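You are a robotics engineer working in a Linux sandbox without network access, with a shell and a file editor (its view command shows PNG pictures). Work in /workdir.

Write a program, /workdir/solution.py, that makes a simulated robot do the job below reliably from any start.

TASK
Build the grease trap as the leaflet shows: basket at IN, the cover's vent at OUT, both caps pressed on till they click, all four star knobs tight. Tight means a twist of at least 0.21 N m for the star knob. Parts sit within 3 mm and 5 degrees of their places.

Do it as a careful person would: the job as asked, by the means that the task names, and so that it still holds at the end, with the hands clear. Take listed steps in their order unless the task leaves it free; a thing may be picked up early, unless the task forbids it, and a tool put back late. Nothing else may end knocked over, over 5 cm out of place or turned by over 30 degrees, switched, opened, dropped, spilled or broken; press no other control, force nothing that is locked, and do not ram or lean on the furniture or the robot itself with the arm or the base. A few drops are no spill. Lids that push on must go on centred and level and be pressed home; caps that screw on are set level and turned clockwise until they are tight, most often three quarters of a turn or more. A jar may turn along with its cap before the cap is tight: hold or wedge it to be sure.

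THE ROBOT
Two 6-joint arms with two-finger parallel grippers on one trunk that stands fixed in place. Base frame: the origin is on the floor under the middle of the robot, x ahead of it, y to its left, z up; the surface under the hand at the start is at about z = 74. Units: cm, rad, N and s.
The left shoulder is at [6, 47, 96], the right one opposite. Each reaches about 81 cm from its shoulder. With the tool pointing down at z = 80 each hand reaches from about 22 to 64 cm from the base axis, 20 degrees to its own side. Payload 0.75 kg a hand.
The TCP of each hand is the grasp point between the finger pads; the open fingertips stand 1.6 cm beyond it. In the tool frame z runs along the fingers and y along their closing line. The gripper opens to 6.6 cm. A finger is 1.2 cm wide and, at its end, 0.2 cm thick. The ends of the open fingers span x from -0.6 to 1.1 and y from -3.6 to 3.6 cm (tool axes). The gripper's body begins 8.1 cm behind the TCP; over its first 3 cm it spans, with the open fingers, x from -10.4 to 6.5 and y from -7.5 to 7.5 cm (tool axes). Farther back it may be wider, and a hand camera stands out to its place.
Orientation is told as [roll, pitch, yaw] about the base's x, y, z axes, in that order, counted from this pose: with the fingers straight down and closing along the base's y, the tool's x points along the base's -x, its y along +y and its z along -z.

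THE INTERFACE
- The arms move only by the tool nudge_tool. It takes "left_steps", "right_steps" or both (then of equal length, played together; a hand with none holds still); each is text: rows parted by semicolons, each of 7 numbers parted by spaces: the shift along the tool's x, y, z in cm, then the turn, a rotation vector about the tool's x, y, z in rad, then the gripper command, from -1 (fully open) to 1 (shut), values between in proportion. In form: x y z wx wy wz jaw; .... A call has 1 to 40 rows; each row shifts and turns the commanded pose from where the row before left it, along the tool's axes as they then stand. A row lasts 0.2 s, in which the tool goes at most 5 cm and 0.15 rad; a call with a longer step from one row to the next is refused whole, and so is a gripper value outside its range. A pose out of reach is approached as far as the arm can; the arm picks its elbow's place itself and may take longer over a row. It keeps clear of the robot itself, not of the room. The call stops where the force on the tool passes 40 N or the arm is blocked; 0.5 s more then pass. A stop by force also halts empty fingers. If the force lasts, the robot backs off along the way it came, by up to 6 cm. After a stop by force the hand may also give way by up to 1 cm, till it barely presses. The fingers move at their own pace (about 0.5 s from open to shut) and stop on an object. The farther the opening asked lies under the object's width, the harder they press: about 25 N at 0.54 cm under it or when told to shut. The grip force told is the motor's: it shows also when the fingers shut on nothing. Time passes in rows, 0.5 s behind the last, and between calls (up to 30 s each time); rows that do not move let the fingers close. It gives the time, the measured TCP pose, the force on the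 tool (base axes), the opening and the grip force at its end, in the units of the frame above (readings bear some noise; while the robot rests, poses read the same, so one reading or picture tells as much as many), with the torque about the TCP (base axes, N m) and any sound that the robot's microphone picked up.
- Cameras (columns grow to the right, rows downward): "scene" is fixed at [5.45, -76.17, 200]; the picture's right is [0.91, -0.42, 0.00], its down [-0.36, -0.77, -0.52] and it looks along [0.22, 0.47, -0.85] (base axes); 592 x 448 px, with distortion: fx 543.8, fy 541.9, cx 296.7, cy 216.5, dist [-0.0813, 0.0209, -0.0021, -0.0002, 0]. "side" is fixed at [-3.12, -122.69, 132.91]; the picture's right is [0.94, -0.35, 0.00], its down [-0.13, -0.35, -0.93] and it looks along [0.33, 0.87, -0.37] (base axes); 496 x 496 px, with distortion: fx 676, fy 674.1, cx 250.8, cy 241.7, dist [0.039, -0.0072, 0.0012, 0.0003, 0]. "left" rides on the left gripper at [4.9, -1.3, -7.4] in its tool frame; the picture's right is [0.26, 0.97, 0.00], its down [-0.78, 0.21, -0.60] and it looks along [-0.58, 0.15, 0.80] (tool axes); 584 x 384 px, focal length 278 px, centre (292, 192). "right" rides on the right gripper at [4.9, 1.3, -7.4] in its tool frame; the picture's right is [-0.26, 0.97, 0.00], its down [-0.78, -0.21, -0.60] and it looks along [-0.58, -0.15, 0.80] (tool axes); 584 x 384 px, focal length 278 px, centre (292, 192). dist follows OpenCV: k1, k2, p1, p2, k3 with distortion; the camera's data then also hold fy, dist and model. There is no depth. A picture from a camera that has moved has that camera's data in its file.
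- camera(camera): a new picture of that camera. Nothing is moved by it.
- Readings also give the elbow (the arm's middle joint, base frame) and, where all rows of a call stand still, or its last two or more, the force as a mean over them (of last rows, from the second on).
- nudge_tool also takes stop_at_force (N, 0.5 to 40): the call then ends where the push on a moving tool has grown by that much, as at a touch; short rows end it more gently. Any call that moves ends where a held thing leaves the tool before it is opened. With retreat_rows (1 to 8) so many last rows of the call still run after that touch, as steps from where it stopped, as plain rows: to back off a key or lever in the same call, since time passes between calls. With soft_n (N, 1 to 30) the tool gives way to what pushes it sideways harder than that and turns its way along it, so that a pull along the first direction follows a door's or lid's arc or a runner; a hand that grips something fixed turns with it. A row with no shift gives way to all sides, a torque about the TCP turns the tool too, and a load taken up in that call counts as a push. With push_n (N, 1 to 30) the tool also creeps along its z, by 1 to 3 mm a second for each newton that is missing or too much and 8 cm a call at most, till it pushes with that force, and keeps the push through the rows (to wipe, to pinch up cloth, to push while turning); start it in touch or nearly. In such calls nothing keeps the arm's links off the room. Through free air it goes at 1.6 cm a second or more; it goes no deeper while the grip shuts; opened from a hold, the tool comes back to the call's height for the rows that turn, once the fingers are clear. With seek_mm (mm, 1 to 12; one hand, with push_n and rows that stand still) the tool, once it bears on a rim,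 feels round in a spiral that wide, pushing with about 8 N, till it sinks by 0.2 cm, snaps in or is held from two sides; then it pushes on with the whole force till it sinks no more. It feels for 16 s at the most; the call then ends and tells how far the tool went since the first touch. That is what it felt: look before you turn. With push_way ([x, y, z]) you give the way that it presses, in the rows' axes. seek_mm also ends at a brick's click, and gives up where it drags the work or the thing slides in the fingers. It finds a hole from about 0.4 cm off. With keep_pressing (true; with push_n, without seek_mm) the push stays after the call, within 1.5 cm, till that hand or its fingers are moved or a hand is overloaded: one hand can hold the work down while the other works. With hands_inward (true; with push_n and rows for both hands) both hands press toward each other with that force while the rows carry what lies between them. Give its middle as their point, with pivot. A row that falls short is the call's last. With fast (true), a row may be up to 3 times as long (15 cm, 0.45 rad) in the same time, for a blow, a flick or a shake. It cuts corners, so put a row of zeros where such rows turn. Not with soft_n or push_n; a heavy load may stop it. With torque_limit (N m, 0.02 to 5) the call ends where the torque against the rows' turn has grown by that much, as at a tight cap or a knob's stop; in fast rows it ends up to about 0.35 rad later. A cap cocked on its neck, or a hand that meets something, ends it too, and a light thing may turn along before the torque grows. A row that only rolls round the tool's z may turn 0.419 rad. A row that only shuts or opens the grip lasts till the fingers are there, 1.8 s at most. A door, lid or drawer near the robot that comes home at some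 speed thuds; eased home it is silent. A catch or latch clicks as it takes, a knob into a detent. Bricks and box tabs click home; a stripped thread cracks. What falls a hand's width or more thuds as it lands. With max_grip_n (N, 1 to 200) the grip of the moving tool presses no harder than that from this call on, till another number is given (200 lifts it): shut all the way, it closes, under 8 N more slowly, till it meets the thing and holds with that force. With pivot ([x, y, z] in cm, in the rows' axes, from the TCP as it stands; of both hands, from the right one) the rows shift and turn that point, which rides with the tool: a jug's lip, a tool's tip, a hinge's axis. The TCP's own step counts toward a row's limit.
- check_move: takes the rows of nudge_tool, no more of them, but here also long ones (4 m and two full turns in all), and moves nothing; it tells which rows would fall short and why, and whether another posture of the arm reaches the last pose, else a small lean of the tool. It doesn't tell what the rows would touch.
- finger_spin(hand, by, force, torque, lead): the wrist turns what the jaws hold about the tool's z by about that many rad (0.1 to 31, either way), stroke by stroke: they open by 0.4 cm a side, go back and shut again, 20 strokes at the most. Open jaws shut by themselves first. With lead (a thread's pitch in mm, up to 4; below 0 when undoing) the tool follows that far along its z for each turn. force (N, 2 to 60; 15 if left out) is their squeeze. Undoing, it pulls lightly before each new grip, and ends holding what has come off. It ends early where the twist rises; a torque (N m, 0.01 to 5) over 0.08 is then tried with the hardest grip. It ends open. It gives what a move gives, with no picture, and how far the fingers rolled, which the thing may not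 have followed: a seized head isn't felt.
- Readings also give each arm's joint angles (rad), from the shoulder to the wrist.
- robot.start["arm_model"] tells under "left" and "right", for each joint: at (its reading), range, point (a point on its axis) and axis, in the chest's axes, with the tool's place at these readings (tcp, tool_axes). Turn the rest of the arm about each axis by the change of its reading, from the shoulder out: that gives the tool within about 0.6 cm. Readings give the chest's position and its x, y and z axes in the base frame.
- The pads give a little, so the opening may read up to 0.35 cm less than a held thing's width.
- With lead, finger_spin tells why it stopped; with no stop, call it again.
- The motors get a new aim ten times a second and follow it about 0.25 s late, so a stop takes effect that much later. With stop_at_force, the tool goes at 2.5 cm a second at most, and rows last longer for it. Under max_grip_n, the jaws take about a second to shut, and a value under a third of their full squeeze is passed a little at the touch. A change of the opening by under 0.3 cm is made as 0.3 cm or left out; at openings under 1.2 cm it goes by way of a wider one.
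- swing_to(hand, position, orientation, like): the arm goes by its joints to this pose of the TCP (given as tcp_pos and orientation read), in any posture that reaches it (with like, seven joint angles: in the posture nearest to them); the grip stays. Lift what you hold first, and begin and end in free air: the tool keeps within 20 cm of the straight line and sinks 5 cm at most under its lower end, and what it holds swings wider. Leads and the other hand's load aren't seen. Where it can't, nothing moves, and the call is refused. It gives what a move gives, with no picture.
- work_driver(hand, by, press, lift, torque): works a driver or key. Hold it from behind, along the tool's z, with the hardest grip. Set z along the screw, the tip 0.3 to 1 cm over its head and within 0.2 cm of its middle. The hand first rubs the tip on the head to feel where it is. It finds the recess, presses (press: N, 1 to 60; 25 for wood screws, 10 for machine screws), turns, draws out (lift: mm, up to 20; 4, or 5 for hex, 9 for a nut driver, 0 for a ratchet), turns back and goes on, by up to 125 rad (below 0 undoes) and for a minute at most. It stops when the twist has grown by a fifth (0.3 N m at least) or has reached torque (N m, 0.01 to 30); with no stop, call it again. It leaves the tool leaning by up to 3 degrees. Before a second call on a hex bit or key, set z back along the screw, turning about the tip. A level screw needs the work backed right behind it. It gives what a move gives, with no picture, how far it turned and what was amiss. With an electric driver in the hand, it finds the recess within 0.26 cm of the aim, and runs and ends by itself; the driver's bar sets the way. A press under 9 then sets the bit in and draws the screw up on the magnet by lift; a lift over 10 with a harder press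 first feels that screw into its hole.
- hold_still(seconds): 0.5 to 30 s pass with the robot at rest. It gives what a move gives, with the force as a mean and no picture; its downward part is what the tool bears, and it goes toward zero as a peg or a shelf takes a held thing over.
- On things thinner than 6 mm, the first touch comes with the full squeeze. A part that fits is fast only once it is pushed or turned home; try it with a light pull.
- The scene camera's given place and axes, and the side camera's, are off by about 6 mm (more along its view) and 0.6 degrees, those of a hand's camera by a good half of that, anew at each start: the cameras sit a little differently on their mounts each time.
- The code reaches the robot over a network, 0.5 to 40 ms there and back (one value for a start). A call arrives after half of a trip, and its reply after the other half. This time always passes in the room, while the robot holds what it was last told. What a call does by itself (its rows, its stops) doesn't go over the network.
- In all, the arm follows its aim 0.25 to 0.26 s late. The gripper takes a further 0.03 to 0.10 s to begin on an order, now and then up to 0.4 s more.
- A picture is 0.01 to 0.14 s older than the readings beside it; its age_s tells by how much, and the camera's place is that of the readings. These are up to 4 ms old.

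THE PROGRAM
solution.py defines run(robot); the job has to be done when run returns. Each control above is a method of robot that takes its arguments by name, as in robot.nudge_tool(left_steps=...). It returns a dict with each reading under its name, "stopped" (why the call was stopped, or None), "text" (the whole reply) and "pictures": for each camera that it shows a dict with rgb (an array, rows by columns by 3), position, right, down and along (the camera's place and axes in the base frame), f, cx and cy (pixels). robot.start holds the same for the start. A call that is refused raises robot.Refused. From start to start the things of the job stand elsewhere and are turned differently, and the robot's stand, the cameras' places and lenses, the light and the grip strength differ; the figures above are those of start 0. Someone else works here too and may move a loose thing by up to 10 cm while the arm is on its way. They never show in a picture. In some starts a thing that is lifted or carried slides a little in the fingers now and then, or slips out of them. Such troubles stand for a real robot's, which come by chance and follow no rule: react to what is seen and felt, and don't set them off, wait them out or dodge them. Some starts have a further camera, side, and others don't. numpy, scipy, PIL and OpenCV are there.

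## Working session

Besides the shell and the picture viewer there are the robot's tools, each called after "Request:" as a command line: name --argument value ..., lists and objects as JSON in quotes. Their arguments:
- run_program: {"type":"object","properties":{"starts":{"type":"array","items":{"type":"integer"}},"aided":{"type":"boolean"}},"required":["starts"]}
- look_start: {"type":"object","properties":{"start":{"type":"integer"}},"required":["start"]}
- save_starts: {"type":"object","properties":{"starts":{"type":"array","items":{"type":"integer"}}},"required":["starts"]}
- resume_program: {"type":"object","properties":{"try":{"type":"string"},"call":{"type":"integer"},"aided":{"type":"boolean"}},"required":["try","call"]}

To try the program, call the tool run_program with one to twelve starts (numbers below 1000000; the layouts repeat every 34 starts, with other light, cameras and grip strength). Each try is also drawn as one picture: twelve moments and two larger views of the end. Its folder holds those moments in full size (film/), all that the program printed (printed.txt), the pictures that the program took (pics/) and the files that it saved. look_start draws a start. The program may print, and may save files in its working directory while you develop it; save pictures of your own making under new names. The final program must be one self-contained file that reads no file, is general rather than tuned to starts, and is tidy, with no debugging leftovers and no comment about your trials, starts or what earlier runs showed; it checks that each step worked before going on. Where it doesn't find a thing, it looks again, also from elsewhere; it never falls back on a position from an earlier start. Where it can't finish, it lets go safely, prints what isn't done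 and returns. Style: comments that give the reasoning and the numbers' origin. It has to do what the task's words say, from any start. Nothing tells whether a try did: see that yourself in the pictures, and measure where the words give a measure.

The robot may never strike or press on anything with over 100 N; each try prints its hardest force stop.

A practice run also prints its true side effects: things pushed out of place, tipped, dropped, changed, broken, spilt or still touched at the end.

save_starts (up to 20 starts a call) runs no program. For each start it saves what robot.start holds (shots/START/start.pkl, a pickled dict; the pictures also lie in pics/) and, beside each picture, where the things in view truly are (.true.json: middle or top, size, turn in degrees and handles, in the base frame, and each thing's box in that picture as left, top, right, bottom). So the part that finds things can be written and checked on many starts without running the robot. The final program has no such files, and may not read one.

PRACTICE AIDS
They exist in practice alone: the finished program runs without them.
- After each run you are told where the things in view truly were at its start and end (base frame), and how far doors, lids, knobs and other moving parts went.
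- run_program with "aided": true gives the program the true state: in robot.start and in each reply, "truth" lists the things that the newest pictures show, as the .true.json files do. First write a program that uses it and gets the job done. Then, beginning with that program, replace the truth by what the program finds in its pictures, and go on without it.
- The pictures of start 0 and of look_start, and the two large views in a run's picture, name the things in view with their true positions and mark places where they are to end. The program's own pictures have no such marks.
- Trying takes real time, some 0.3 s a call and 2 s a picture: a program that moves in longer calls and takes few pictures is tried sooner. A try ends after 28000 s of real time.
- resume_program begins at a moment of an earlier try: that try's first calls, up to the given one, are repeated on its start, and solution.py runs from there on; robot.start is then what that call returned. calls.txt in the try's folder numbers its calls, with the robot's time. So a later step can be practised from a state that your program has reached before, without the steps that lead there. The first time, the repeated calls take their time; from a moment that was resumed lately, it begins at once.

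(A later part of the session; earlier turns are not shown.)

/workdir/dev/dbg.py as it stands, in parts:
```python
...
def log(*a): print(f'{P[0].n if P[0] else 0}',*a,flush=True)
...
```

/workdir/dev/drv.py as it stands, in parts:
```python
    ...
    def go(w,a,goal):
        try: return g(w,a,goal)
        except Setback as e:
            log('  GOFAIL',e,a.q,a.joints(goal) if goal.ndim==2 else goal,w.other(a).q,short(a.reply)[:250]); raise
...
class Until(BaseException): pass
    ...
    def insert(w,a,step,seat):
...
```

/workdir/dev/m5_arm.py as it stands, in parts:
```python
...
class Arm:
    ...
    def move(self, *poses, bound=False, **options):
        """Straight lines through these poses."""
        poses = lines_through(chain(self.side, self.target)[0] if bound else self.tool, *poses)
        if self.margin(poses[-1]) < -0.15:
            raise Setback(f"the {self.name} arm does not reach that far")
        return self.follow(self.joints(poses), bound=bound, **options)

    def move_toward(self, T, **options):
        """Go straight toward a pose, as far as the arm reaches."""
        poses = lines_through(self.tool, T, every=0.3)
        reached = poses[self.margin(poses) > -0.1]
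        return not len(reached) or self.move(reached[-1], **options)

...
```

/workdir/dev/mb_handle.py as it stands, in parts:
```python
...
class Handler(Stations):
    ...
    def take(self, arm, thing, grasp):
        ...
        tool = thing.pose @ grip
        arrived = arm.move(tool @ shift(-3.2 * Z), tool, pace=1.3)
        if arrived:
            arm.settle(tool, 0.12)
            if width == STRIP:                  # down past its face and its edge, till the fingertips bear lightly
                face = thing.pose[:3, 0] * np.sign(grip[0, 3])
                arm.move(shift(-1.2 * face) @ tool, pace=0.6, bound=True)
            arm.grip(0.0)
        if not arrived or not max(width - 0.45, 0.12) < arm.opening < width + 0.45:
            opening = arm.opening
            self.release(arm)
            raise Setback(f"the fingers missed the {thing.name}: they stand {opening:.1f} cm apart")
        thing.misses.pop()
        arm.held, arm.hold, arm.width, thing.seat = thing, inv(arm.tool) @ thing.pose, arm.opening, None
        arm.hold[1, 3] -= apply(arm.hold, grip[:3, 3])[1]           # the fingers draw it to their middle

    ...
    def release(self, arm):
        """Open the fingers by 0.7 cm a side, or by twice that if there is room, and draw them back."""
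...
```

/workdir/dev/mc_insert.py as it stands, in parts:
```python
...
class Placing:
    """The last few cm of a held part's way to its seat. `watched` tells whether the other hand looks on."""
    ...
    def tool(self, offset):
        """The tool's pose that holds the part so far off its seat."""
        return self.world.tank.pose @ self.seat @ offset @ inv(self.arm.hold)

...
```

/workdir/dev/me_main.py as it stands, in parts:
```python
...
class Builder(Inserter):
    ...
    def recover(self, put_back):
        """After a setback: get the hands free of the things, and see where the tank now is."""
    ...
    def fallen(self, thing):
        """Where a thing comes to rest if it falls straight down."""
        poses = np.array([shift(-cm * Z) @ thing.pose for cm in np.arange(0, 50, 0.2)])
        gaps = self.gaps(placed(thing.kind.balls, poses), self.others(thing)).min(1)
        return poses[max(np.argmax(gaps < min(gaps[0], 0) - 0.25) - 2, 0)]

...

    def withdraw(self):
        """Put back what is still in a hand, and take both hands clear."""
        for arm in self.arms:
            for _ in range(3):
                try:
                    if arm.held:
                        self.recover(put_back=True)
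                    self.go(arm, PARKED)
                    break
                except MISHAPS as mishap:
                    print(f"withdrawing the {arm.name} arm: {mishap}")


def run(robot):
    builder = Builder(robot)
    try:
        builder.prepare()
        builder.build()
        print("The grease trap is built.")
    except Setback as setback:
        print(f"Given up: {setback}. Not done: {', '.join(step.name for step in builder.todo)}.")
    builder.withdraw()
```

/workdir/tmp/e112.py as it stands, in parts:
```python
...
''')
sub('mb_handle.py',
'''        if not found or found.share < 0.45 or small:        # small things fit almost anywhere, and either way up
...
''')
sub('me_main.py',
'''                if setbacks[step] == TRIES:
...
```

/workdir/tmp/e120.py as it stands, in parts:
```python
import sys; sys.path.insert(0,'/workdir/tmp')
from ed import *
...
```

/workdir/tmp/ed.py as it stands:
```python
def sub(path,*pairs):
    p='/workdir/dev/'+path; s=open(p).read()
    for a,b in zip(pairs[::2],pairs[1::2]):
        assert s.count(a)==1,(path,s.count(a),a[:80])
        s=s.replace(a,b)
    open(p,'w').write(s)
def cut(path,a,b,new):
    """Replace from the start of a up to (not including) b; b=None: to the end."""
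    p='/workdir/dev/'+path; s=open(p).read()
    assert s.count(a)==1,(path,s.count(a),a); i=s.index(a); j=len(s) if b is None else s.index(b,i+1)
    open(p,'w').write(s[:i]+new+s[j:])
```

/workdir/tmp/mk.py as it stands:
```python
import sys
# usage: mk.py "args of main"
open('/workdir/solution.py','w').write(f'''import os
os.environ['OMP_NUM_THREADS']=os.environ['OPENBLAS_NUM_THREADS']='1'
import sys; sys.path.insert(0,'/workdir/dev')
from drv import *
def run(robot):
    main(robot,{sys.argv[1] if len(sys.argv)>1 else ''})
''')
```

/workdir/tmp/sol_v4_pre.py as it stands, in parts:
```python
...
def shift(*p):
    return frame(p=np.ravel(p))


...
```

```bash
cd /workdir && export OMP_NUM_THREADS=1 && cp tmp/dev_bak12/m7_find.py dev/m7_find.py && cat dev/m5_arm.py
```

```text
from m4_vision import *
from m3_parts import *
# ======================================================================================
# The arms. Lengths and ranges are those of robot.start["arm_model"], the hand's from its pictures.
# ======================================================================================
DOWN = np.diag([-1.0, 1.0, -1.0])               # the tool's axes at orientation [0, 0, 0]
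UPPER_ARM, FOREARM, HAND, KINK = 30.58, 30.0, 20.0, 0.1958
# The joints: waist, shoulder, elbow, forearm roll, wrist pitch, hand roll. The limits keep clear of the stops,
# of the stretched elbow and of the straight wrist, where small moves of the tool need large ones of the joints.
LOWEST = np.array([-2.0, -1.6, KINK + 0.40, -2.3, 0.22, -2.92])
HIGHEST = np.array([2.4, 1.14, 2.85, 2.3, 2.08, 2.92])
# Friction holds each joint this far (rad) behind its aim, as seen in slow moves to and fro.
PLAY = np.array([5.0, 11.8, 6.8, 2.3, 2.0, 4.5]) / 1000
STIFFNESS = np.array([100, 240, 200, 30, 110, 20])      # N m per rad, as seen in pressing on a board
# The hand's weight holds each joint under its aim by this much (rad) for each cm of its lever, as seen in long moves.
SAG = np.array([0, 0.43, 0.22, 0.8, 0.5, 0]) / 1000
OPEN = 6.6


def chain(side, q):
    """The tool's pose, and a point on and the way of each joint's axis; side is 1 for right, -1 for left."""
    waist = rot(Z * side * q[0])
    shoulder = np.array([6, -47 * side, 96.0])
    elbow = shoulder + waist @ [UPPER_ARM * np.sin(q[1] + KINK), 0, UPPER_ARM * np.cos(q[1] + KINK)]
    forearm = waist @ rot(Y * (q[1] + q[2])) @ rot(Z * side * q[3])
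    wrist = elbow + FOREARM * forearm[:, 2]
    hand = forearm @ rot(Y * q[4]) @ rot(Z * side * q[5])
    axes = [side * Z, waist[:, 1], waist[:, 1], side * forearm[:, 2], forearm[:, 1], side * hand[:, 2]]
    return (frame(hand, wrist + HAND * hand[:, 2]), np.array([shoulder, shoulder, elbow, wrist, wrist, wrist]),
            np.array(axes))


def sag(side, q):
    tool, points, axes = chain(side, q)
    return SAG * np.cross(axes, apply(tool, -HAND / 2 * Z) - points)[:, 2]


def angles(side, T):
    """Joint angles, elbow up, for tool poses (..., 4, 4); beyond reach the elbow comes out straight."""
    wrist = T[..., :3, 3] - HAND * T[..., :3, 2] - [6, -47 * side, 96]
    length = np.linalg.norm(wrist, axis=-1)
    waist = np.arctan2(wrist[..., 1], wrist[..., 0])
    lean = np.arctan2(np.hypot(wrist[..., 0], wrist[..., 1]), wrist[..., 2])
    upper, fore = (np.arccos(np.clip((a * a + length ** 2 - b * b) / (2 * a * length), -1, 1))
                   for a, b in ((UPPER_ARM, FOREARM), (FOREARM, UPPER_ARM)))
    c, s = np.cos(waist)[..., None], np.sin(waist)[..., None]
    out, across, up = c * T[..., 0, :3] + s * T[..., 1, :3], c * T[..., 1, :3] - s * T[..., 0, :3], T[..., 2, :3]
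    c, s = np.cos(lean + fore)[..., None], np.sin(lean + fore)[..., None]
    under, along = c * out - s * up, s * out + c * up
    return np.stack([side * waist, lean - upper - KINK, upper + fore + KINK,
                     side * np.arctan2(across[..., 2], under[..., 2]), np.arccos(np.clip(along[..., 2], -1, 1)),
                     side * np.arctan2(along[..., 1], -along[..., 0])], -1)


def finger_outline(side, opening, z, x0, x1, inner, outer):
    return [(x, side * (opening / 2 + y), z) for x, y in ((x1, inner), (x1, outer), (x0, outer), (x0, inner))]


# Cross sections of a finger: z, x from and to, and its inner and outer face counted from the pad.
FINGER = ((1.59, -0.03, 0.98, 0, 0.11), (-3.0, -1.7, 1.85, 0.457, 2.24), (-4.3, -2.3, 2.4, 0.55, 2.95),
          (-6.6, -2.65, 2.65, 0.7, 2.95))


def finger_solids(opening):
    return [Solid(finger_outline(s, opening, *a), finger_outline(s, opening, *b), drawn=False)
            for s in BOTH for a, b in zip(FINGER, FINGER[1:])]


def finger_tips(opening):
    """The tapered ends of the fingers, by which a hand's camera finds its own place on the hand."""
    solids = finger_solids(opening)[::3]
    return Shape(solids, 0.15, [line for s in solids for line in (*zip(*s.ends), s.ends[0][[0, 3]])])


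def finger_balls():
    """The shut fingers as balls (x, y, z, radius), as wide at their ends as the pads are."""
    balls, z = [], 1.5
    sections = np.array(FINGER)[::-1].T
    while z > -7.5:
        x0, x1, inner, outer = (np.interp(z, sections[0], column) for column in sections[1:])
        x0, x1, r = min(x0, -0.6), max(x1, 1.1), max(outer - inner, 0.2) / 2
        balls += [(x, s * (inner + r), z, r) for s in BOTH
                  for x in np.linspace(x0 + r, x1 - r, int((x1 - x0) / max(2 * r, 0.45)) + 1)]
        z -= max(1.5 * r, 0.35)
    return np.array(balls)


FINGER_BALLS = finger_balls()
# Behind the fingers: their rail, the camera, the bracket opposite it, and the wrist.
BODY_BALLS = np.array([(x, y, -10.0, 2.1) for x in (-1.3, 1.3) for y in np.linspace(-5.6, 5.6, 5)]
                      + [(4.7, y, z, 2.1) for y in (-1.5, 1.5) for z in (-8.4, -11.0)]
                      + [(x, y, -11.0, 2.9) for x in (-7.7, -4.5) for y in (-2.2, 2.2)] + [(-8, 0, -14, 3.3)]
                      + [(0, 0, z, 4.0) for z in (-13.5, -17.0, -20.5)])


def hand_balls(opening):
    return np.vstack([FINGER_BALLS + np.outer(np.sign(FINGER_BALLS[:, 1]), [0, opening / 2, 0, 0]), BODY_BALLS])


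def placed(balls, poses):
    """Balls at each of these poses: (..., balls, 4)."""
    points = balls[:, :3] @ np.swapaxes(poses[..., :3, :3], -1, -2) + poses[..., None, :3, 3]
    return np.concatenate([points, np.broadcast_to(balls[:, 3:], points.shape[:-1] + (1,))], -1)


# Ways of looking: straight down and from up to 60 degrees aside, each in 16 rolls.
GAZES = np.array([frame(rot(lean * DEG * rot(Z * way) @ X) @ DOWN @ rot(Z * roll))
                  for lean, ways in ((0, 1), (15, 6), (30, 12), (45, 16), (60, 16))
                  for way in np.arange(ways) * 2 * np.pi / ways for roll in np.arange(16) * np.pi / 8])


class Arm:
    """One arm. The motors' readings are off by a few degrees, but by the same few all through a run:
    with `offsets` added they give the true joint angles `q` and the true pose `tool`."""

    def __init__(self, robot, name):
        self.robot, self.name, self.side = robot, name, 1 if name == "right" else -1
        self.shoulder = np.array([6, -47 * self.side, 96.0])
        self.offsets, self.calibrated = np.zeros(6), False
        self.lag = np.zeros(6)                  # how far each joint's aim is ahead of the joint
        self.jaw = OPEN                         # the opening asked for
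        self.held = self.hold = None            # the thing in the fingers, and its pose in the tool's frame
        self.width = 0.0                        # the opening at which the fingers met it
        self.clicked = False                    # whether a catch was heard since this was last reset
        self.note(robot.start)
        self.target = self.q
        self.told_mount = inv(self.read) @ View(robot.start["pictures"][name]).pose
        self.mount, self.cast = self.told_mount, np.zeros(3)

    def note(self, reply):
        self.reply = reply
        self.listen(reply)
        orientation = Rotation.from_euler("xyz", reply[self.name + "_orientation"]).as_matrix()
        self.read = frame(orientation @ DOWN, reply[self.name + "_tcp_pos"])
        self.opening = reply[self.name + "_opening"]
        self.force, self.torque = (np.array(reply[self.name + key]) for key in ("_ft_force", "_torque"))

    def listen(self, reply):
        heard = " ".join(line for line in reply["text"].splitlines() if line.startswith("heard"))
        for sound in re.findall("snap|click|pop", heard):           # a cap pops as it comes off again
            self.clicked = sound != "pop"

    @property
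    def q(self):
        return angles(self.side, self.read) + self.offsets

    @property
    def tool(self):
        return chain(self.side, self.q)[0]

    def joints(self, T):
        return angles(self.side, T)

    def margin(self, T):
        """How far (rad) the joints are from their limits at these poses; below 0 they are out of reach."""
        q = self.joints(T) - self.offsets
        return np.minimum(q - LOWEST, HIGHEST - q).min(-1)

    def viewpoints(self, spot, distance):
        """Tool poses in reach that show the spot between the fingertips, 11 degrees above the picture's middle."""
        poses = shift(spot) @ GAZES @ shift(-distance * Z) @ turn(-0.2 * X) @ inv(self.mount)
        return poses[self.margin(poses) > 0.1]

    def balls(self, path):
        """The arm and what it holds, as balls, at each of these postures."""
        hand = hand_balls(self.opening if self.held else max(self.opening, self.jaw))
        if self.held:
            hand = np.vstack([hand, placed(self.held.kind.balls, self.hold)])
        tools, points, _ = zip(*(chain(self.side, q) for q in path))
        shares = np.linspace(0, 1, 5, endpoint=False)[:, None]
        links = [np.vstack([a + shares * (b - a) for a, b in (p[1:3], p[2:4])])[2:] for p in points]
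        return np.concatenate([placed(hand, np.array(tools)), np.pad(links, ((0, 0), (0, 0), (0, 1)),
                                                                     constant_values=4.0)], 1)

    def picture(self):
        reply = self.robot.camera(camera=self.name)
        self.listen(reply)
        view = View(reply["pictures"][self.name])
        self.read = view.pose @ inv(self.told_mount)
        view.arm, view.read, view.opening, view.cast = self, self.read, self.opening, self.cast
        self.pose_view(view)
        return view

    def pose_view(self, view):
        """Give a picture of this arm its true camera pose, and blank out the fingers."""
        view.tool = chain(self.side, angles(self.side, view.read) + self.offsets)[0]
        view.pose = view.tool @ self.mount
        view.free[:] = True
        view.blank([apply(view.tool, solid.corners) for solid in finger_solids(view.opening)], 3)

    def send(self, rows, **options):
        """Rows of shift and turn, at most 40 to a call, till one is stopped."""
        jaw = 1 - 2 * self.jaw / OPEN
        lines = [" ".join(f"{v:.5f}" for v in (*row, jaw)) for row in rows]
        for k in range(0, len(lines), 40):
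            try:
                self.note(self.robot.nudge_tool(**{self.name + "_steps": ";".join(lines[k:k + 40])}, **options))
            except self.robot.Refused as refusal:
                raise Setback(f"a move was refused: {refusal}") from None
            if self.reply["stopped"]:
                self.take_stock()
                return False
        return True

    def wind_up(self, force, torque=(0, 0, 0)):
        """How far each joint's aim has to lead for the tool to exert this."""
        tool, points, axes = chain(self.side, self.q)
        return (np.cross(axes, tool[:3, 3] - points) @ force / 100 + axes @ torque) / STIFFNESS

    def take_stock(self):
        """Once the robot has shifted its aim by itself, only the motors' torques tell where that lies."""
        lead = self.wind_up(-self.force, -self.torque)
        self.lag = np.clip(lead, -PLAY, PLAY)
        self.target = self.q + (lead - self.lag) * [1, 1, 1, 0, 1, 0]       # the rolls' torques are mostly noise

    def follow(self, path, pace=3.0, bound=False, **options):
        """Go through joint angles at `pace` cm a row. Each joint's aim leads by the play on the side it moves
        to; so the tool arrives within about a millimetre instead of a centimetre. A hand that is `bound` by
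        what it touches goes on from its last target, else its push would add up. False if it was stopped."""
        start = self.target if bound else self.q
        path = np.array([start, *path])
        lags, last = [self.lag], start
        for q in path[1:]:
            moves = np.abs(q - last) > 0.0008           # half a step of the encoders
            lags.append(np.where(moves, np.sign(q - last) * PLAY, lags[-1]))
            last = np.where(moves, q, last)
        # Rows count from the last aim, in its axes: if its tilt were misjudged, a long way would end 2 cm low.
        aims = path - self.offsets + lags + [sag(self.side, q) for q in path]
        # Time the rows by the larger of the tool's way and turn; the last ones slow down, so nothing overshoots.
        poses = [chain(self.side, q)[0] for q in aims]
        gaps = [max(norm(b[:3, 3] - a[:3, 3]) / pace, norm(rotvec(inv(a) @ b)) / (0.045 * pace), 1e-6)
                for a, b in zip(poses, poses[1:])]
        times = np.r_[0, np.cumsum(gaps)]
        ends = [t for t in (0.45, times[-1] - 0.6, times[-1] - 0.15) if 0 < t < times[-1] > 1.2] + [times[-1]]
        if times[-1] > 1.2:
            ends = [*np.linspace(ends[0], ends[1], int(ends[1] - ends[0]) + 2), *ends[2:]]
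        rows, pose = [], poses[0]
        for t in ends:
            aim = chain(self.side, [np.interp(t, times, column) for column in aims.T])[0]
            step = inv(pose) @ aim
            parts = int(max(norm(step[:3, 3]) / 4.9, norm(rotvec(step)) / 0.148)) + 1
            spin = rotvec(step) / parts
            rows += [np.r_[rot(-k * spin) @ step[:3, 3] / parts, spin] for k in range(parts)]
            pose = aim
        done = self.send(rows + [np.zeros(6)], **options)
        # A joint that has not stirred has taken up only as much play as its aim has moved.
        stuck = (np.abs(self.q - start) < 0.002) & (np.abs(path - start).max(0) < 0.02)
        if done:
            self.lag = np.clip(lags[-1] + stuck * (path[-1] - self.q), -PLAY, PLAY)
            self.target = path[-1] + lags[-1] - self.lag
        return done

    def move(self, *poses, bound=False, **options):
        """Straight lines through these poses."""
        poses = lines_through(chain(self.side, self.target)[0] if bound else self.tool, *poses)
        if self.margin(poses[-1]) < -0.15:
            raise Setback(f"the {self.name} arm does not reach that far")
        return self.follow(self.joints(poses), bound=bound, **options)

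    def move_toward(self, T, **options):
        """Go straight toward a pose, as far as the arm reaches."""
        poses = lines_through(self.tool, T, every=0.3)
        reached = poses[self.margin(poses) > -0.1]
        return not len(reached) or self.move(reached[-1], **options)

    def settle(self, T, within=0.08, point=(0, 0, 0)):
        """Correct the pose till this point of the tool is within so many cm of its place."""
        for _ in range(4):
            if norm(apply(self.tool, point) - apply(T, point)) < within and norm(rotvec(inv(T) @ self.tool)) < 0.01:
                break
            self.follow([self.joints(T)], pace=1.0)

    def push(self, force, **options):
        """Press straight down with this force."""
        lower = chain(self.side, self.joints(shift(-0.5 * Z) @ self.tool) - self.offsets)[0]
        self.send([np.zeros(6)] * 10, push_n=force, push_way=unit((inv(self.read) @ lower)[:3, 3]).tolist(), **options)
        self.take_stock()

    def press_till_click(self):
        """Bear down ever harder, up to the 30 N that a push fit may need, and take the load off again. Each joint's
        aim leads by what its own share of the force winds it up; a straight way down would push sideways too."""
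        start = self.tool
        for force in np.arange(6, 37, 5):
            if self.clicked or norm((self.tool - start)[:2, 3]) > 0.6:      # it is home, or slides off its spigot
                break
            q = self.joints(shift((self.tool - start)[2, 3] * Z) @ start)
            self.follow([q + self.wind_up(-force * Z)], pace=1.0, bound=True)
        self.ease()

    def ease(self):
        """Aim at where the hand is, so that it no longer presses on anything."""
        self.follow([self.q], pace=1.0, bound=True)

    def still_holds(self):
        return self.opening > max(0.6 * self.width, self.width - 0.8)

    def grip(self, opening):
        self.jaw = opening
        self.send([np.zeros(6)] * 2)


def lines_through(*poses, every=1.5):
    """Poses along straight lines through these, the first left out."""
    out = []
    for A, B in zip(poses, poses[1:]):
        step = step_to(A, B)
        n = int(max(norm(step[:3]) / every, norm(step[3:]) / (0.07 * every))) + 1
        out += [moved(A, step * (k + 1) / n) for k in range(n)]
    return np.array(out)
```

```bash
cd /workdir && cat runs/0[3-6]*/out.txt | awk '/ take /{n=$4} / took /{print n,$3}' | awk '$2<1' | sort | awk '{a[$1]=a[$1]" "$2; c[$1]++; if($2>m[$1])m[$1]=$2} END{for(k in c)print k,c[k],m[k]}'; cat runs/0[3-6]*/out.txt | awk '/ take /{n=$4} / took /{print n,$3}' | awk '$2<1 && $2>0.35' | sort | uniq -c
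```

```text
tank 219 0.3
inlet 46 0.99
weir 165 0.35
scum 161 0.83
outlet 4 0.99
      4 inlet 0.96
      5 inlet 0.97
      5 inlet 0.98
     32 inlet 0.99
      4 outlet 0.99
      1 scum 0.7
      1 scum 0.83
```

```bash
cd /workdir && export OMP_NUM_THREADS=1 && cat > tmp/e121.py <<'EOF'
import sys; sys.path.insert(0,'/workdir/tmp')
from ed import *
sub('mb_handle.py','''        if not arrived or not max(width - 0.45, 0.12) < arm.opening < width + 0.45:
''','''        # The pads give by up to 0.35 cm. Over half as much again as a thin part's width means two of them.
        if not arrived or not max(width - 0.45, 0.12) < arm.opening < min(width + 0.45, 1.55 * width):
''')
cut('me_main.py','    def withdraw(self):','\n\ndef run(robot)','''    def withdraw(self):
        """Put back what is still in a hand, or failing that lower it onto what is under it; take both hands clear."""
        for arm in self.arms:
            for attempt in range(4):
                try:
                    if arm.held and attempt > 1:
                        arm.move_toward(self.fallen(arm.held) @ inv(arm.hold), pace=0.8, stop_at_force=15)
                        self.release(arm)
                    elif arm.held:
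                        self.recover(put_back=True)
                    self.go(arm, PARKED)
                    break
                except MISHAPS as mishap:
                    print(f"withdrawing the {arm.name} arm: {mishap}")
''')
EOF
python tmp/e121.py && tail -32 dev/me_main.py && cat >> dev/drv.py <<'EOF'
def noclick(w):
    """Let go of the caps before they are pressed home."""
    ptc=Arm.press_till_click
    def press(a):
        if a.held: log('  NOT PRESSED'); return
        return ptc(a)
    Arm.press_till_click=press
    en=Placing.enter
    def enter(j,way):
        if not j.step.name.endswith('cap'): return en(j,way)
        j.arm.move(j.tool(shift((j.step.mouth-0.35)*Z)),pace=0.6,bound=True); log('  soft enter',j.height,j.arm.clicked); return True
    Placing.enter=enter
EOF
grep -n "CK step7\|CK step13" runs/057_start26[2-6]/out.txt runs/053*/out.txt | head -30
```

```text
                print(f"{step.name}: {mishap}")
                setbacks[step] += 1
                if setbacks[step] == TRIES:
                    raise Setback(f"{TRIES} tries were in vain") from None
                if "plate" in step.name and setbacks[step] > 1 and not (self.left.held or self.right.held):
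                    self.leave_plate(postpone=setbacks[step] == 5)

    def withdraw(self):
        """Put back what is still in a hand, or failing that lower it onto what is under it; take both hands clear."""
        for arm in self.arms:
            for attempt in range(4):
                try:
                    if arm.held and attempt > 1:
                        arm.move_toward(self.fallen(arm.held) @ inv(arm.hold), pace=0.8, stop_at_force=15)
                        self.release(arm)
                    elif arm.held:
                        self.recover(put_back=True)
                    self.go(arm, PARKED)
                    break
                except MISHAPS as mishap:
                    print(f"withdrawing the {arm.name} arm: {mishap}")


def run(robot):
    builder = Builder(robot)
    try:
        builder.prepare()
        builder.build()
        print("The grease trap is built.")
    except Setback as setback:
        print(f"Given up: {setback}. Not done: {', '.join(step.name for step in builder.todo)}.")
    builder.withdraw()
runs/057_start262/out.txt:183:337 CK step7 678s cpu89
runs/057_start262/out.txt:507:910 CK step13 2042s cpu153
runs/057_start263/out.txt:193:395 CK step7 848s cpu93
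runs/057_start263/out.txt:521:992 CK step13 2222s cpu154
runs/057_start264/out.txt:168:318 CK step7 622s cpu79
runs/057_start264/out.txt:494:892 CK step13 1971s cpu135
runs/057_start265/out.txt:221:496 CK step7 1064s cpu111
runs/057_start265/out.txt:560:1104 CK step13 2467s cpu170
runs/057_start266/out.txt:168:311 CK step7 618s cpu78
runs/057_start266/out.txt:518:996 CK step13 2192s cpu165
runs/053_start246/out.txt:160:309 CK step7 608s cpu77
runs/053_start246/out.txt:501:1061 CK step13 2329s cpu168
runs/053_start247/out.txt:167:336 CK step7 668s cpu92
runs/053_start247/out.txt:435:909 CK step13 2001s cpu148
runs/053_start248/out.txt:170:342 CK step7 688s cpu81
runs/053_start248/out.txt:466:944 CK step13 2070s cpu138
runs/053_start249/out.txt:185:383 CK step7 735s cpu74
runs/053_start249/out.txt:479:1009 CK step13 2175s cpu130
runs/053_start250/out.txt:160:303 CK step7 606s cpu69
runs/053_start250/out.txt:484:1016 CK step13 2258s cpu142
runs/053_start251/out.txt:160:295 CK step7 582s cpu78
runs/053_start251/out.txt:444:898 CK step13 2017s cpu146
runs/053_start252/out.txt:165:337 CK step7 680s cpu77
runs/053_start252/out.txt:468:990 CK step13 2162s cpu141
runs/053_start253/out.txt:167:323 CK step7 641s cpu81
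runs/053_start253/out.txt:457:931 CK step13 2005s cpu137
runs/053_start254/out.txt:183:368 CK step7 721s cpu88
runs/053_start254/out.txt:475:972 CK step13 2078s cpu143
runs/053_start255/out.txt:166:329 CK step7 668s cpu70
runs/053_start255/out.txt:425:895 CK step13 1994s cpu125
```

```bash
cd /workdir && python tmp/mk.py "hook=noclick,skip=6"
```

```text
(no output)
```

Request:
run_program --starts '[3,17,25,30]' --aided true

```text
start 3: the program ran to its end; ended at 1904 s after 817 calls; force stops 0; side effects: none; picture: runs/062_start3/film.png
truly, at the start (base frame, cm): grease trap tank middle [46.6, 5.6, 81.2], turned -2.0 degrees; strainer basket middle [54.1, -40.9, 80.7], turned 166.0 degrees; weir plate middle [51.0, -18.2, 80.9], turned -91.0 degrees; scum plate middle [50.9, -25.4, 80.9], turned -91.0 degrees; weir plate middle [50.9, -21.8, 80.9], turned -91.0 degrees; scum plate middle [50.8, -29.0, 80.9], turned -91.0 degrees; inlet pipe middle [34.5, -20.4, 79.2], turned -91.0 degrees; outlet tee middle [31.2, -46.7, 76.8], turned 169.0 degrees; grease trap cover middle [50.5, 35.0, 76.8], turned -90.0 degrees; rodding cap middle [32.5, 30.5, 75.9], turned -180.0 degrees; star knob middle [40.9, 54.9, 74.8], turned -102.0 degrees; star knob middle [29.6, 54.2, 74.8], turned 144.0 degrees; star knob middle [37.3, 44.2, 75.6], turned -73.0 degrees; star knob middle [33.8, 38.1, 75.6], turned 24.0 degrees; vent cap middle [28.1, 24.9, 75.3], turned -137.0 degrees; trap parts board middle [43.3, -28.5, 79.1], turned -91.0 degrees
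truly, at the end (base frame, cm): grease trap tank middle [38.9, 4.3, 81.2], turned 51.0 degrees; strainer basket middle [54.1, -40.9, 80.7], turned 166.0 degrees; weir plate middle [51.0, -18.2, 80.9], turned -91.0 degrees; scum plate middle [50.9, -25.4, 80.9], turned -91.0 degrees; weir plate middle [50.9, -21.8, 80.9], turned -91.0 degrees; scum plate middle [50.8, -29.0, 80.9], turned -91.0 degrees; inlet pipe middle [34.5, -20.4, 79.2], turned -91.0 degrees; outlet tee middle [46.3, 13.4, 81.2], turned 50.0 degrees; grease trap cover middle [38.9, 4.3, 89.0], turned 51.0 degrees; rodding cap middle [44.9, 11.8, 85.4], turned 95.0 degrees; star knob middle [38.4, 17.7, 88.3], turned 108.0 degrees; star knob middle [52.1, 6.4, 88.3], turned 16.0 degrees; star knob middle [25.7, 2.2, 88.3], turned -70.0 degrees; star knob middle [39.4, -9.1, 88.3], turned 45.0 degrees; vent cap middle [44.9, 11.7, 88.7], turned -65.0 degrees

start 17: the program ran to its end; ended at 1741 s after 744 calls; force stops 0; side effects: none; picture: runs/062_start17/film.png
truly, at the start (base frame, cm): grease trap tank middle [49.5, -6.6, 81.2], turned -48.0 degrees; strainer basket middle [59.6, -56.9, 79.9], turned 89.0 degrees; weir plate middle [52.5, -28.4, 80.9], turned -90.0 degrees; scum plate middle [52.5, -35.6, 80.9], turned -90.0 degrees; weir plate middle [52.5, -32.0, 80.9], turned -90.0 degrees; scum plate middle [52.5, -39.2, 80.9], turned -90.0 degrees; inlet pipe middle [36.0, -30.9, 79.2], turned -90.0 degrees; outlet tee middle [35.7, -62.4, 76.8], turned -89.0 degrees; grease trap cover middle [56.0, 25.2, 76.8], turned 3.0 degrees; rodding cap middle [34.8, 20.5, 75.9], turned -112.0 degrees; star knob middle [38.6, 42.4, 74.8], turned 99.0 degrees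; star knob middle [31.5, 45.0, 74.8], turned -148.0 degrees; star knob middle [37.5, 29.4, 75.6], turned 180.0 degrees; star knob middle [31.3, 29.4, 75.6], turned 180.0 degrees; vent cap middle [36.4, 13.7, 75.6], turned 168.0 degrees; lid board middle [45.0, 25.0, 74.4], turned -90.0 degrees
truly, at the end (base frame, cm): grease trap tank middle [39.3, -6.1, 81.2], turned 119.0 degrees; strainer basket middle [59.6, -56.9, 79.9], turned 89.0 degrees; weir plate middle [52.5, -28.4, 80.9], turned -90.0 degrees; scum plate middle [52.5, -35.6, 80.9], turned -90.0 degrees; weir plate middle [52.5, -32.0, 80.9], turned -90.0 degrees; scum plate middle [52.5, -39.2, 80.9], turned -90.0 degrees; inlet pipe middle [36.0, -30.9, 79.2], turned -90.0 degrees; outlet tee middle [33.7, 4.1, 81.2], turned 119.0 degrees; grease trap cover middle [39.3, -6.1, 89.0], turned 118.0 degrees; rodding cap middle [34.7, 2.3, 85.4], turned 128.0 degrees; star knob middle [36.3, -19.1, 88.3], turned -37.0 degrees; star knob middle [26.7, -1.6, 88.3], turned -96.0 degrees; star knob middle [51.9, -10.6, 88.3], turned -64.0 degrees; star knob middle [42.3, 7.0, 88.3], turned 172.0 degrees; vent cap middle [34.8, 2.3, 88.7], turned -73.0 degrees

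start 25: the program ran to its end; ended at 1726 s after 717 calls; force stops 0; side effects: none; picture: runs/062_start25/film.png
truly, at the start (base frame, cm): grease trap tank middle [47.8, 9.1, 81.2], turned 87.0 degrees; strainer basket middle [51.1, -38.7, 80.5], turned -131.0 degrees; weir plate middle [52.5, -13.4, 80.9], turned -90.0 degrees; scum plate middle [52.5, -20.6, 80.9], turned -90.0 degrees; weir plate middle [52.5, -17.0, 80.9], turned -90.0 degrees; scum plate middle [52.5, -24.2, 80.9], turned -90.0 degrees; inlet pipe middle [36.0, -15.9, 79.2], turned -90.0 degrees; outlet tee middle [35.2, -24.1, 77.7], turned 132.0 degrees; grease trap cover middle [50.5, 40.0, 76.8], turned -90.0 degrees; rodding cap middle [35.4, 34.7, 75.9], turned 42.0 degrees; star knob middle [36.7, 58.2, 74.8], turned -141.0 degrees; star knob middle [28.8, 56.9, 74.8], turned -48.0 degrees; star knob middle [37.5, 44.4, 75.6], turned 180.0 degrees; star knob middle [32.8, 44.5, 75.6], turned 43.0 degrees; vent cap middle [34.5, 29.0, 75.6], turned 180.0 degrees; trap parts board middle [45.0, -23.9, 79.1], turned -90.0 degrees
truly, at the end (base frame, cm): grease trap tank middle [35.6, 6.1, 81.2], turned 168.0 degrees; strainer basket middle [51.1, -38.7, 80.5], turned -131.0 degrees; weir plate middle [52.5, -13.4, 80.9], turned -90.0 degrees; scum plate middle [52.5, -20.6, 80.9], turned -90.0 degrees; weir plate middle [52.5, -17.0, 80.9], turned -90.0 degrees; scum plate middle [52.5, -24.2, 80.9], turned -90.0 degrees; inlet pipe middle [36.0, -15.9, 79.2], turned -90.0 degrees; outlet tee middle [24.1, 8.4, 81.2], turned 168.0 degrees; grease trap cover middle [35.7, 6.1, 89.0], turned 168.0 degrees; rodding cap middle [26.2, 8.0, 85.4], turned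 45.0 degrees; star knob middle [24.0, -0.6, 88.3], turned -165.0 degrees; star knob middle [47.2, 12.7, 88.3], turned -165.0 degrees; star knob middle [43.6, -4.7, 88.3], turned 165.0 degrees; star knob middle [27.6, 16.8, 88.3], turned -10.0 degrees; vent cap middle [26.3, 8.1, 88.7], turned 137.0 degrees

start 30: the program ran to its end; ended at 1960 s after 827 calls; force stops 0; side effects: none; picture: runs/062_start30/film.png
truly, at the start (base frame, cm): grease trap tank middle [53.0, -2.4, 81.2], turned -27.0 degrees; strainer basket middle [60.2, -42.4, 80.7], turned 114.0 degrees; weir plate middle [62.5, -23.4, 80.9], turned -90.0 degrees; scum plate middle [62.5, -30.6, 80.9], turned -90.0 degrees; weir plate middle [62.5, -27.0, 80.9], turned -90.0 degrees; scum plate middle [62.5, -34.2, 80.9], turned -90.0 degrees; inlet pipe middle [46.0, -25.9, 79.2], turned -90.0 degrees; outlet tee middle [41.0, -32.9, 77.7], turned 90.0 degrees; grease trap cover middle [59.7, 29.4, 76.8], turned -90.0 degrees; rodding cap middle [41.7, 24.9, 75.9], turned -180.0 degrees; star knob middle [48.9, 49.9, 74.8], turned 101.0 degrees; star knob middle [41.4, 49.5, 74.8], turned 162.0 degrees; star knob middle [46.7, 33.8, 75.6], turned -180.0 degrees; star knob middle [41.9, 37.2, 75.6], turned -25.0 degrees; vent cap middle [39.0, 15.3, 75.4], turned 12.0 degrees; trap parts board middle [55.0, -33.9, 79.1], turned -90.0 degrees
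truly, at the end (base frame, cm): grease trap tank middle [47.2, -2.1, 81.2], turned 130.0 degrees; strainer basket middle [60.2, -42.4, 80.7], turned 114.0 degrees; weir plate middle [62.5, -23.4, 80.9], turned -90.0 degrees; scum plate middle [62.5, -30.6, 80.9], turned -90.0 degrees; weir plate middle [62.5, -27.0, 80.9], turned -90.0 degrees; scum plate middle [62.5, -34.2, 80.9], turned -90.0 degrees; inlet pipe middle [46.0, -25.9, 79.2], turned -90.0 degrees; outlet tee middle [39.6, 6.9, 81.2], turned 130.0 degrees; grease trap cover middle [47.2, -2.1, 89.0], turned 130.0 degrees; rodding cap middle [41.0, 5.3, 85.4], turned 82.0 degrees; star knob middle [34.0, -0.1, 88.3], turned 19.0 degrees; star knob middle [47.6, 11.3, 88.3], turned 127.0 degrees; star knob middle [46.8, -15.5, 88.3], turned 97.0 degrees; star knob middle [60.4, -4.0, 88.3], turned 130.0 degrees; vent cap middle [41.0, 5.3, 88.7], turned 163.0 degrees
```

```bash
cd /workdir && for s in 3 17 25 30; do echo "## $s"; grep -E "PRESS|soft enter|click|SOUND|^[a-z].*: |DONE|station" runs/062_start$s/out.txt | cut -c1-150 | grep -v "^[0-9]*  *twist" | head -30; done
```

```text
## 3
56  station (46.6,5.3,-2) -> (33.0,5.5,90)
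135  station (33.1,5.4,89) -> None
157   soft enter 0.4433388855161302 False
162  station (33.2,5.4,89) -> None
162  PRESS
167   preclick [ 0.3 -0.4  5. ] (33.62 14.61 88.35 y134.9 t179.9)
169    SOUND heard: snap snap
170   click True [ 1.4 -2.3 -2.2] (33.53 14.60 88.43 y134.7 t179.5)
175  station (33.2,5.4,89) -> None
205  station (33.2,5.2,90) -> None
238  station (33.3,5.4,89) -> None
star knob: the knob is not seen on its stud
321  station (33.2,5.1,90) -> None
354  station (33.8,4.6,89) -> None
382  station (33.8,4.6,89) -> None
457  station (33.9,4.5,87) -> (37.5,7.0,0)
515  station (37.6,7.4,-1) -> None
601  station (37.5,7.2,-1) -> None
633  station (37.5,7.2,-1) -> None
725  station (37.3,7.0,-2) -> None
746   soft enter 1.0136727356596882 False
783   soft enter 0.974882403901655 False
788  station (37.4,7.1,-2) -> (39.0,4.0,50)
808  PRESS
811   preclick [ 1.4 -0.1  2.7] (45.29 10.83 91.25 y134.8 t179.8)
813    SOUND heard: snap snap
814   click True [ 3.3 -1.7 -1.9] (45.25 10.86 91.18 y135.1 t179.5)
817 DONE 1903.8
## 17
57  station (49.8,-6.4,-48) -> (34.5,-3.5,-90)
120  station (34.3,-3.6,-90) -> None
138   soft enter 0.41499270776629915 False
143  station (34.3,-3.5,-90) -> None
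143  PRESS
147   preclick [0.4 1.1 2.5] (34.59 -12.65 88.37 y-134.8 t179.9)
149    SOUND heard: snap snap
150   click True [ 0.1  0.5 -3.1] (34.62 -12.58 88.36 y-135.0 t179.6)
155  station (34.3,-3.5,-90) -> None
185  station (34.3,-3.5,-90) -> None
221  station (34.3,-3.5,-90) -> None
305  station (34.3,-3.6,-90) -> None
349  station (34.3,-3.4,-90) -> (39.0,-6.5,120)
465  station (39.8,-6.5,120) -> None
494  station (39.6,-6.3,120) -> None
580  station (39.7,-6.0,119) -> None
627  station (39.5,-6.0,119) -> None
709  station (39.4,-5.9,118) -> None
729   soft enter 0.8781979265767295 False
734  station (39.7,-5.9,118) -> None
734  PRESS
739   preclick [ 1.9 -3.9  7.2] (35.23 2.08 91.30 y112.5 t179.9)
740    SOUND heard: snap snap
741   click True [ 0.4 -2.8 -2.4] (35.29 2.15 91.22 y112.5 t179.9)
744 DONE 1740.7
## 25
55  station (48.1,9.1,86) -> (33.0,7.0,80)
112  station (32.7,7.7,80) -> None
130   soft enter 0.2694105683268644 False
135  station (32.9,7.5,80) -> None
135  PRESS
139   preclick [ 1.4 -1.   4.9] (34.91 16.52 88.34 y135.2 t179.7)
141    SOUND heard: snap snap
142   click True [-0.2  0.3 -3. ] (34.85 16.49 88.34 y135.9 t179.4)
147  station (32.9,7.5,80) -> None
172  station (33.1,7.3,79) -> None
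208  station (32.7,7.3,80) -> None
288  station (33.0,7.6,79) -> None
318  station (32.9,7.5,79) -> None
410  station (33.1,7.3,79) -> (36.0,7.0,170)
465  station (35.5,6.5,169) -> None
557  station (35.6,6.1,169) -> None
589  station (35.8,6.4,169) -> None
680  station (35.8,6.2,168) -> None
703   soft enter 0.5367199637147213 False
708  station (35.8,6.2,168) -> None
708  PRESS
712   preclick [ 0.8 -0.5  4.8] (26.73 7.72 91.31 y112.4 t180.0)
713    SOUND heard: snap snap
714   click True [ 0.9 -2.2 -2.3] (26.82 7.67 91.36 y112.4 t179.7)
717 DONE 1726.2
## 30
55  station (52.3,-2.5,-27) -> (40.5,-0.5,-80)
124  station (41.1,-0.1,-78) -> None
144   soft enter 1.085434932206971 False
149  station (41.1,-0.0,-79) -> None
149  PRESS
153   preclick [1.1 1.4 4.5] (43.40 -9.32 88.18 y-135.1 t179.7)
154    SOUND heard: snap snap
155   click True [6.4 8.2 0.9] (43.33 -9.47 88.08 y-135.3 t178.7)
161  station (41.1,-0.0,-79) -> None
190  station (41.3,0.0,-78) -> None
222  station (41.2,0.0,-78) -> None
308  station (41.0,-0.3,-78) -> None
336  station (41.0,-0.2,-78) -> (45.0,-2.0,130)
470  station (44.8,-2.1,131) -> None
498  station (44.8,-2.0,131) -> None
583  station (44.8,-2.2,131) -> None
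613  station (44.9,-2.1,131) -> None
702  station (44.6,-2.3,131) -> (51.0,-2.0,130)
751   soft enter 1.1283951039381532 False
788   soft enter 0.96876395228357 False
793  station (50.9,-2.2,131) -> (46.5,-2.0,130)
818  PRESS
822   preclick [-4.2  4.6  3.8] (40.71 4.70 91.12 y134.9 t179.5)
823    SOUND heard: snap snap
824   click True [-1.2  1.4 -1.7] (40.73 4.80 91.05 y134.8 t179.2)
827 DONE 1959.7
```

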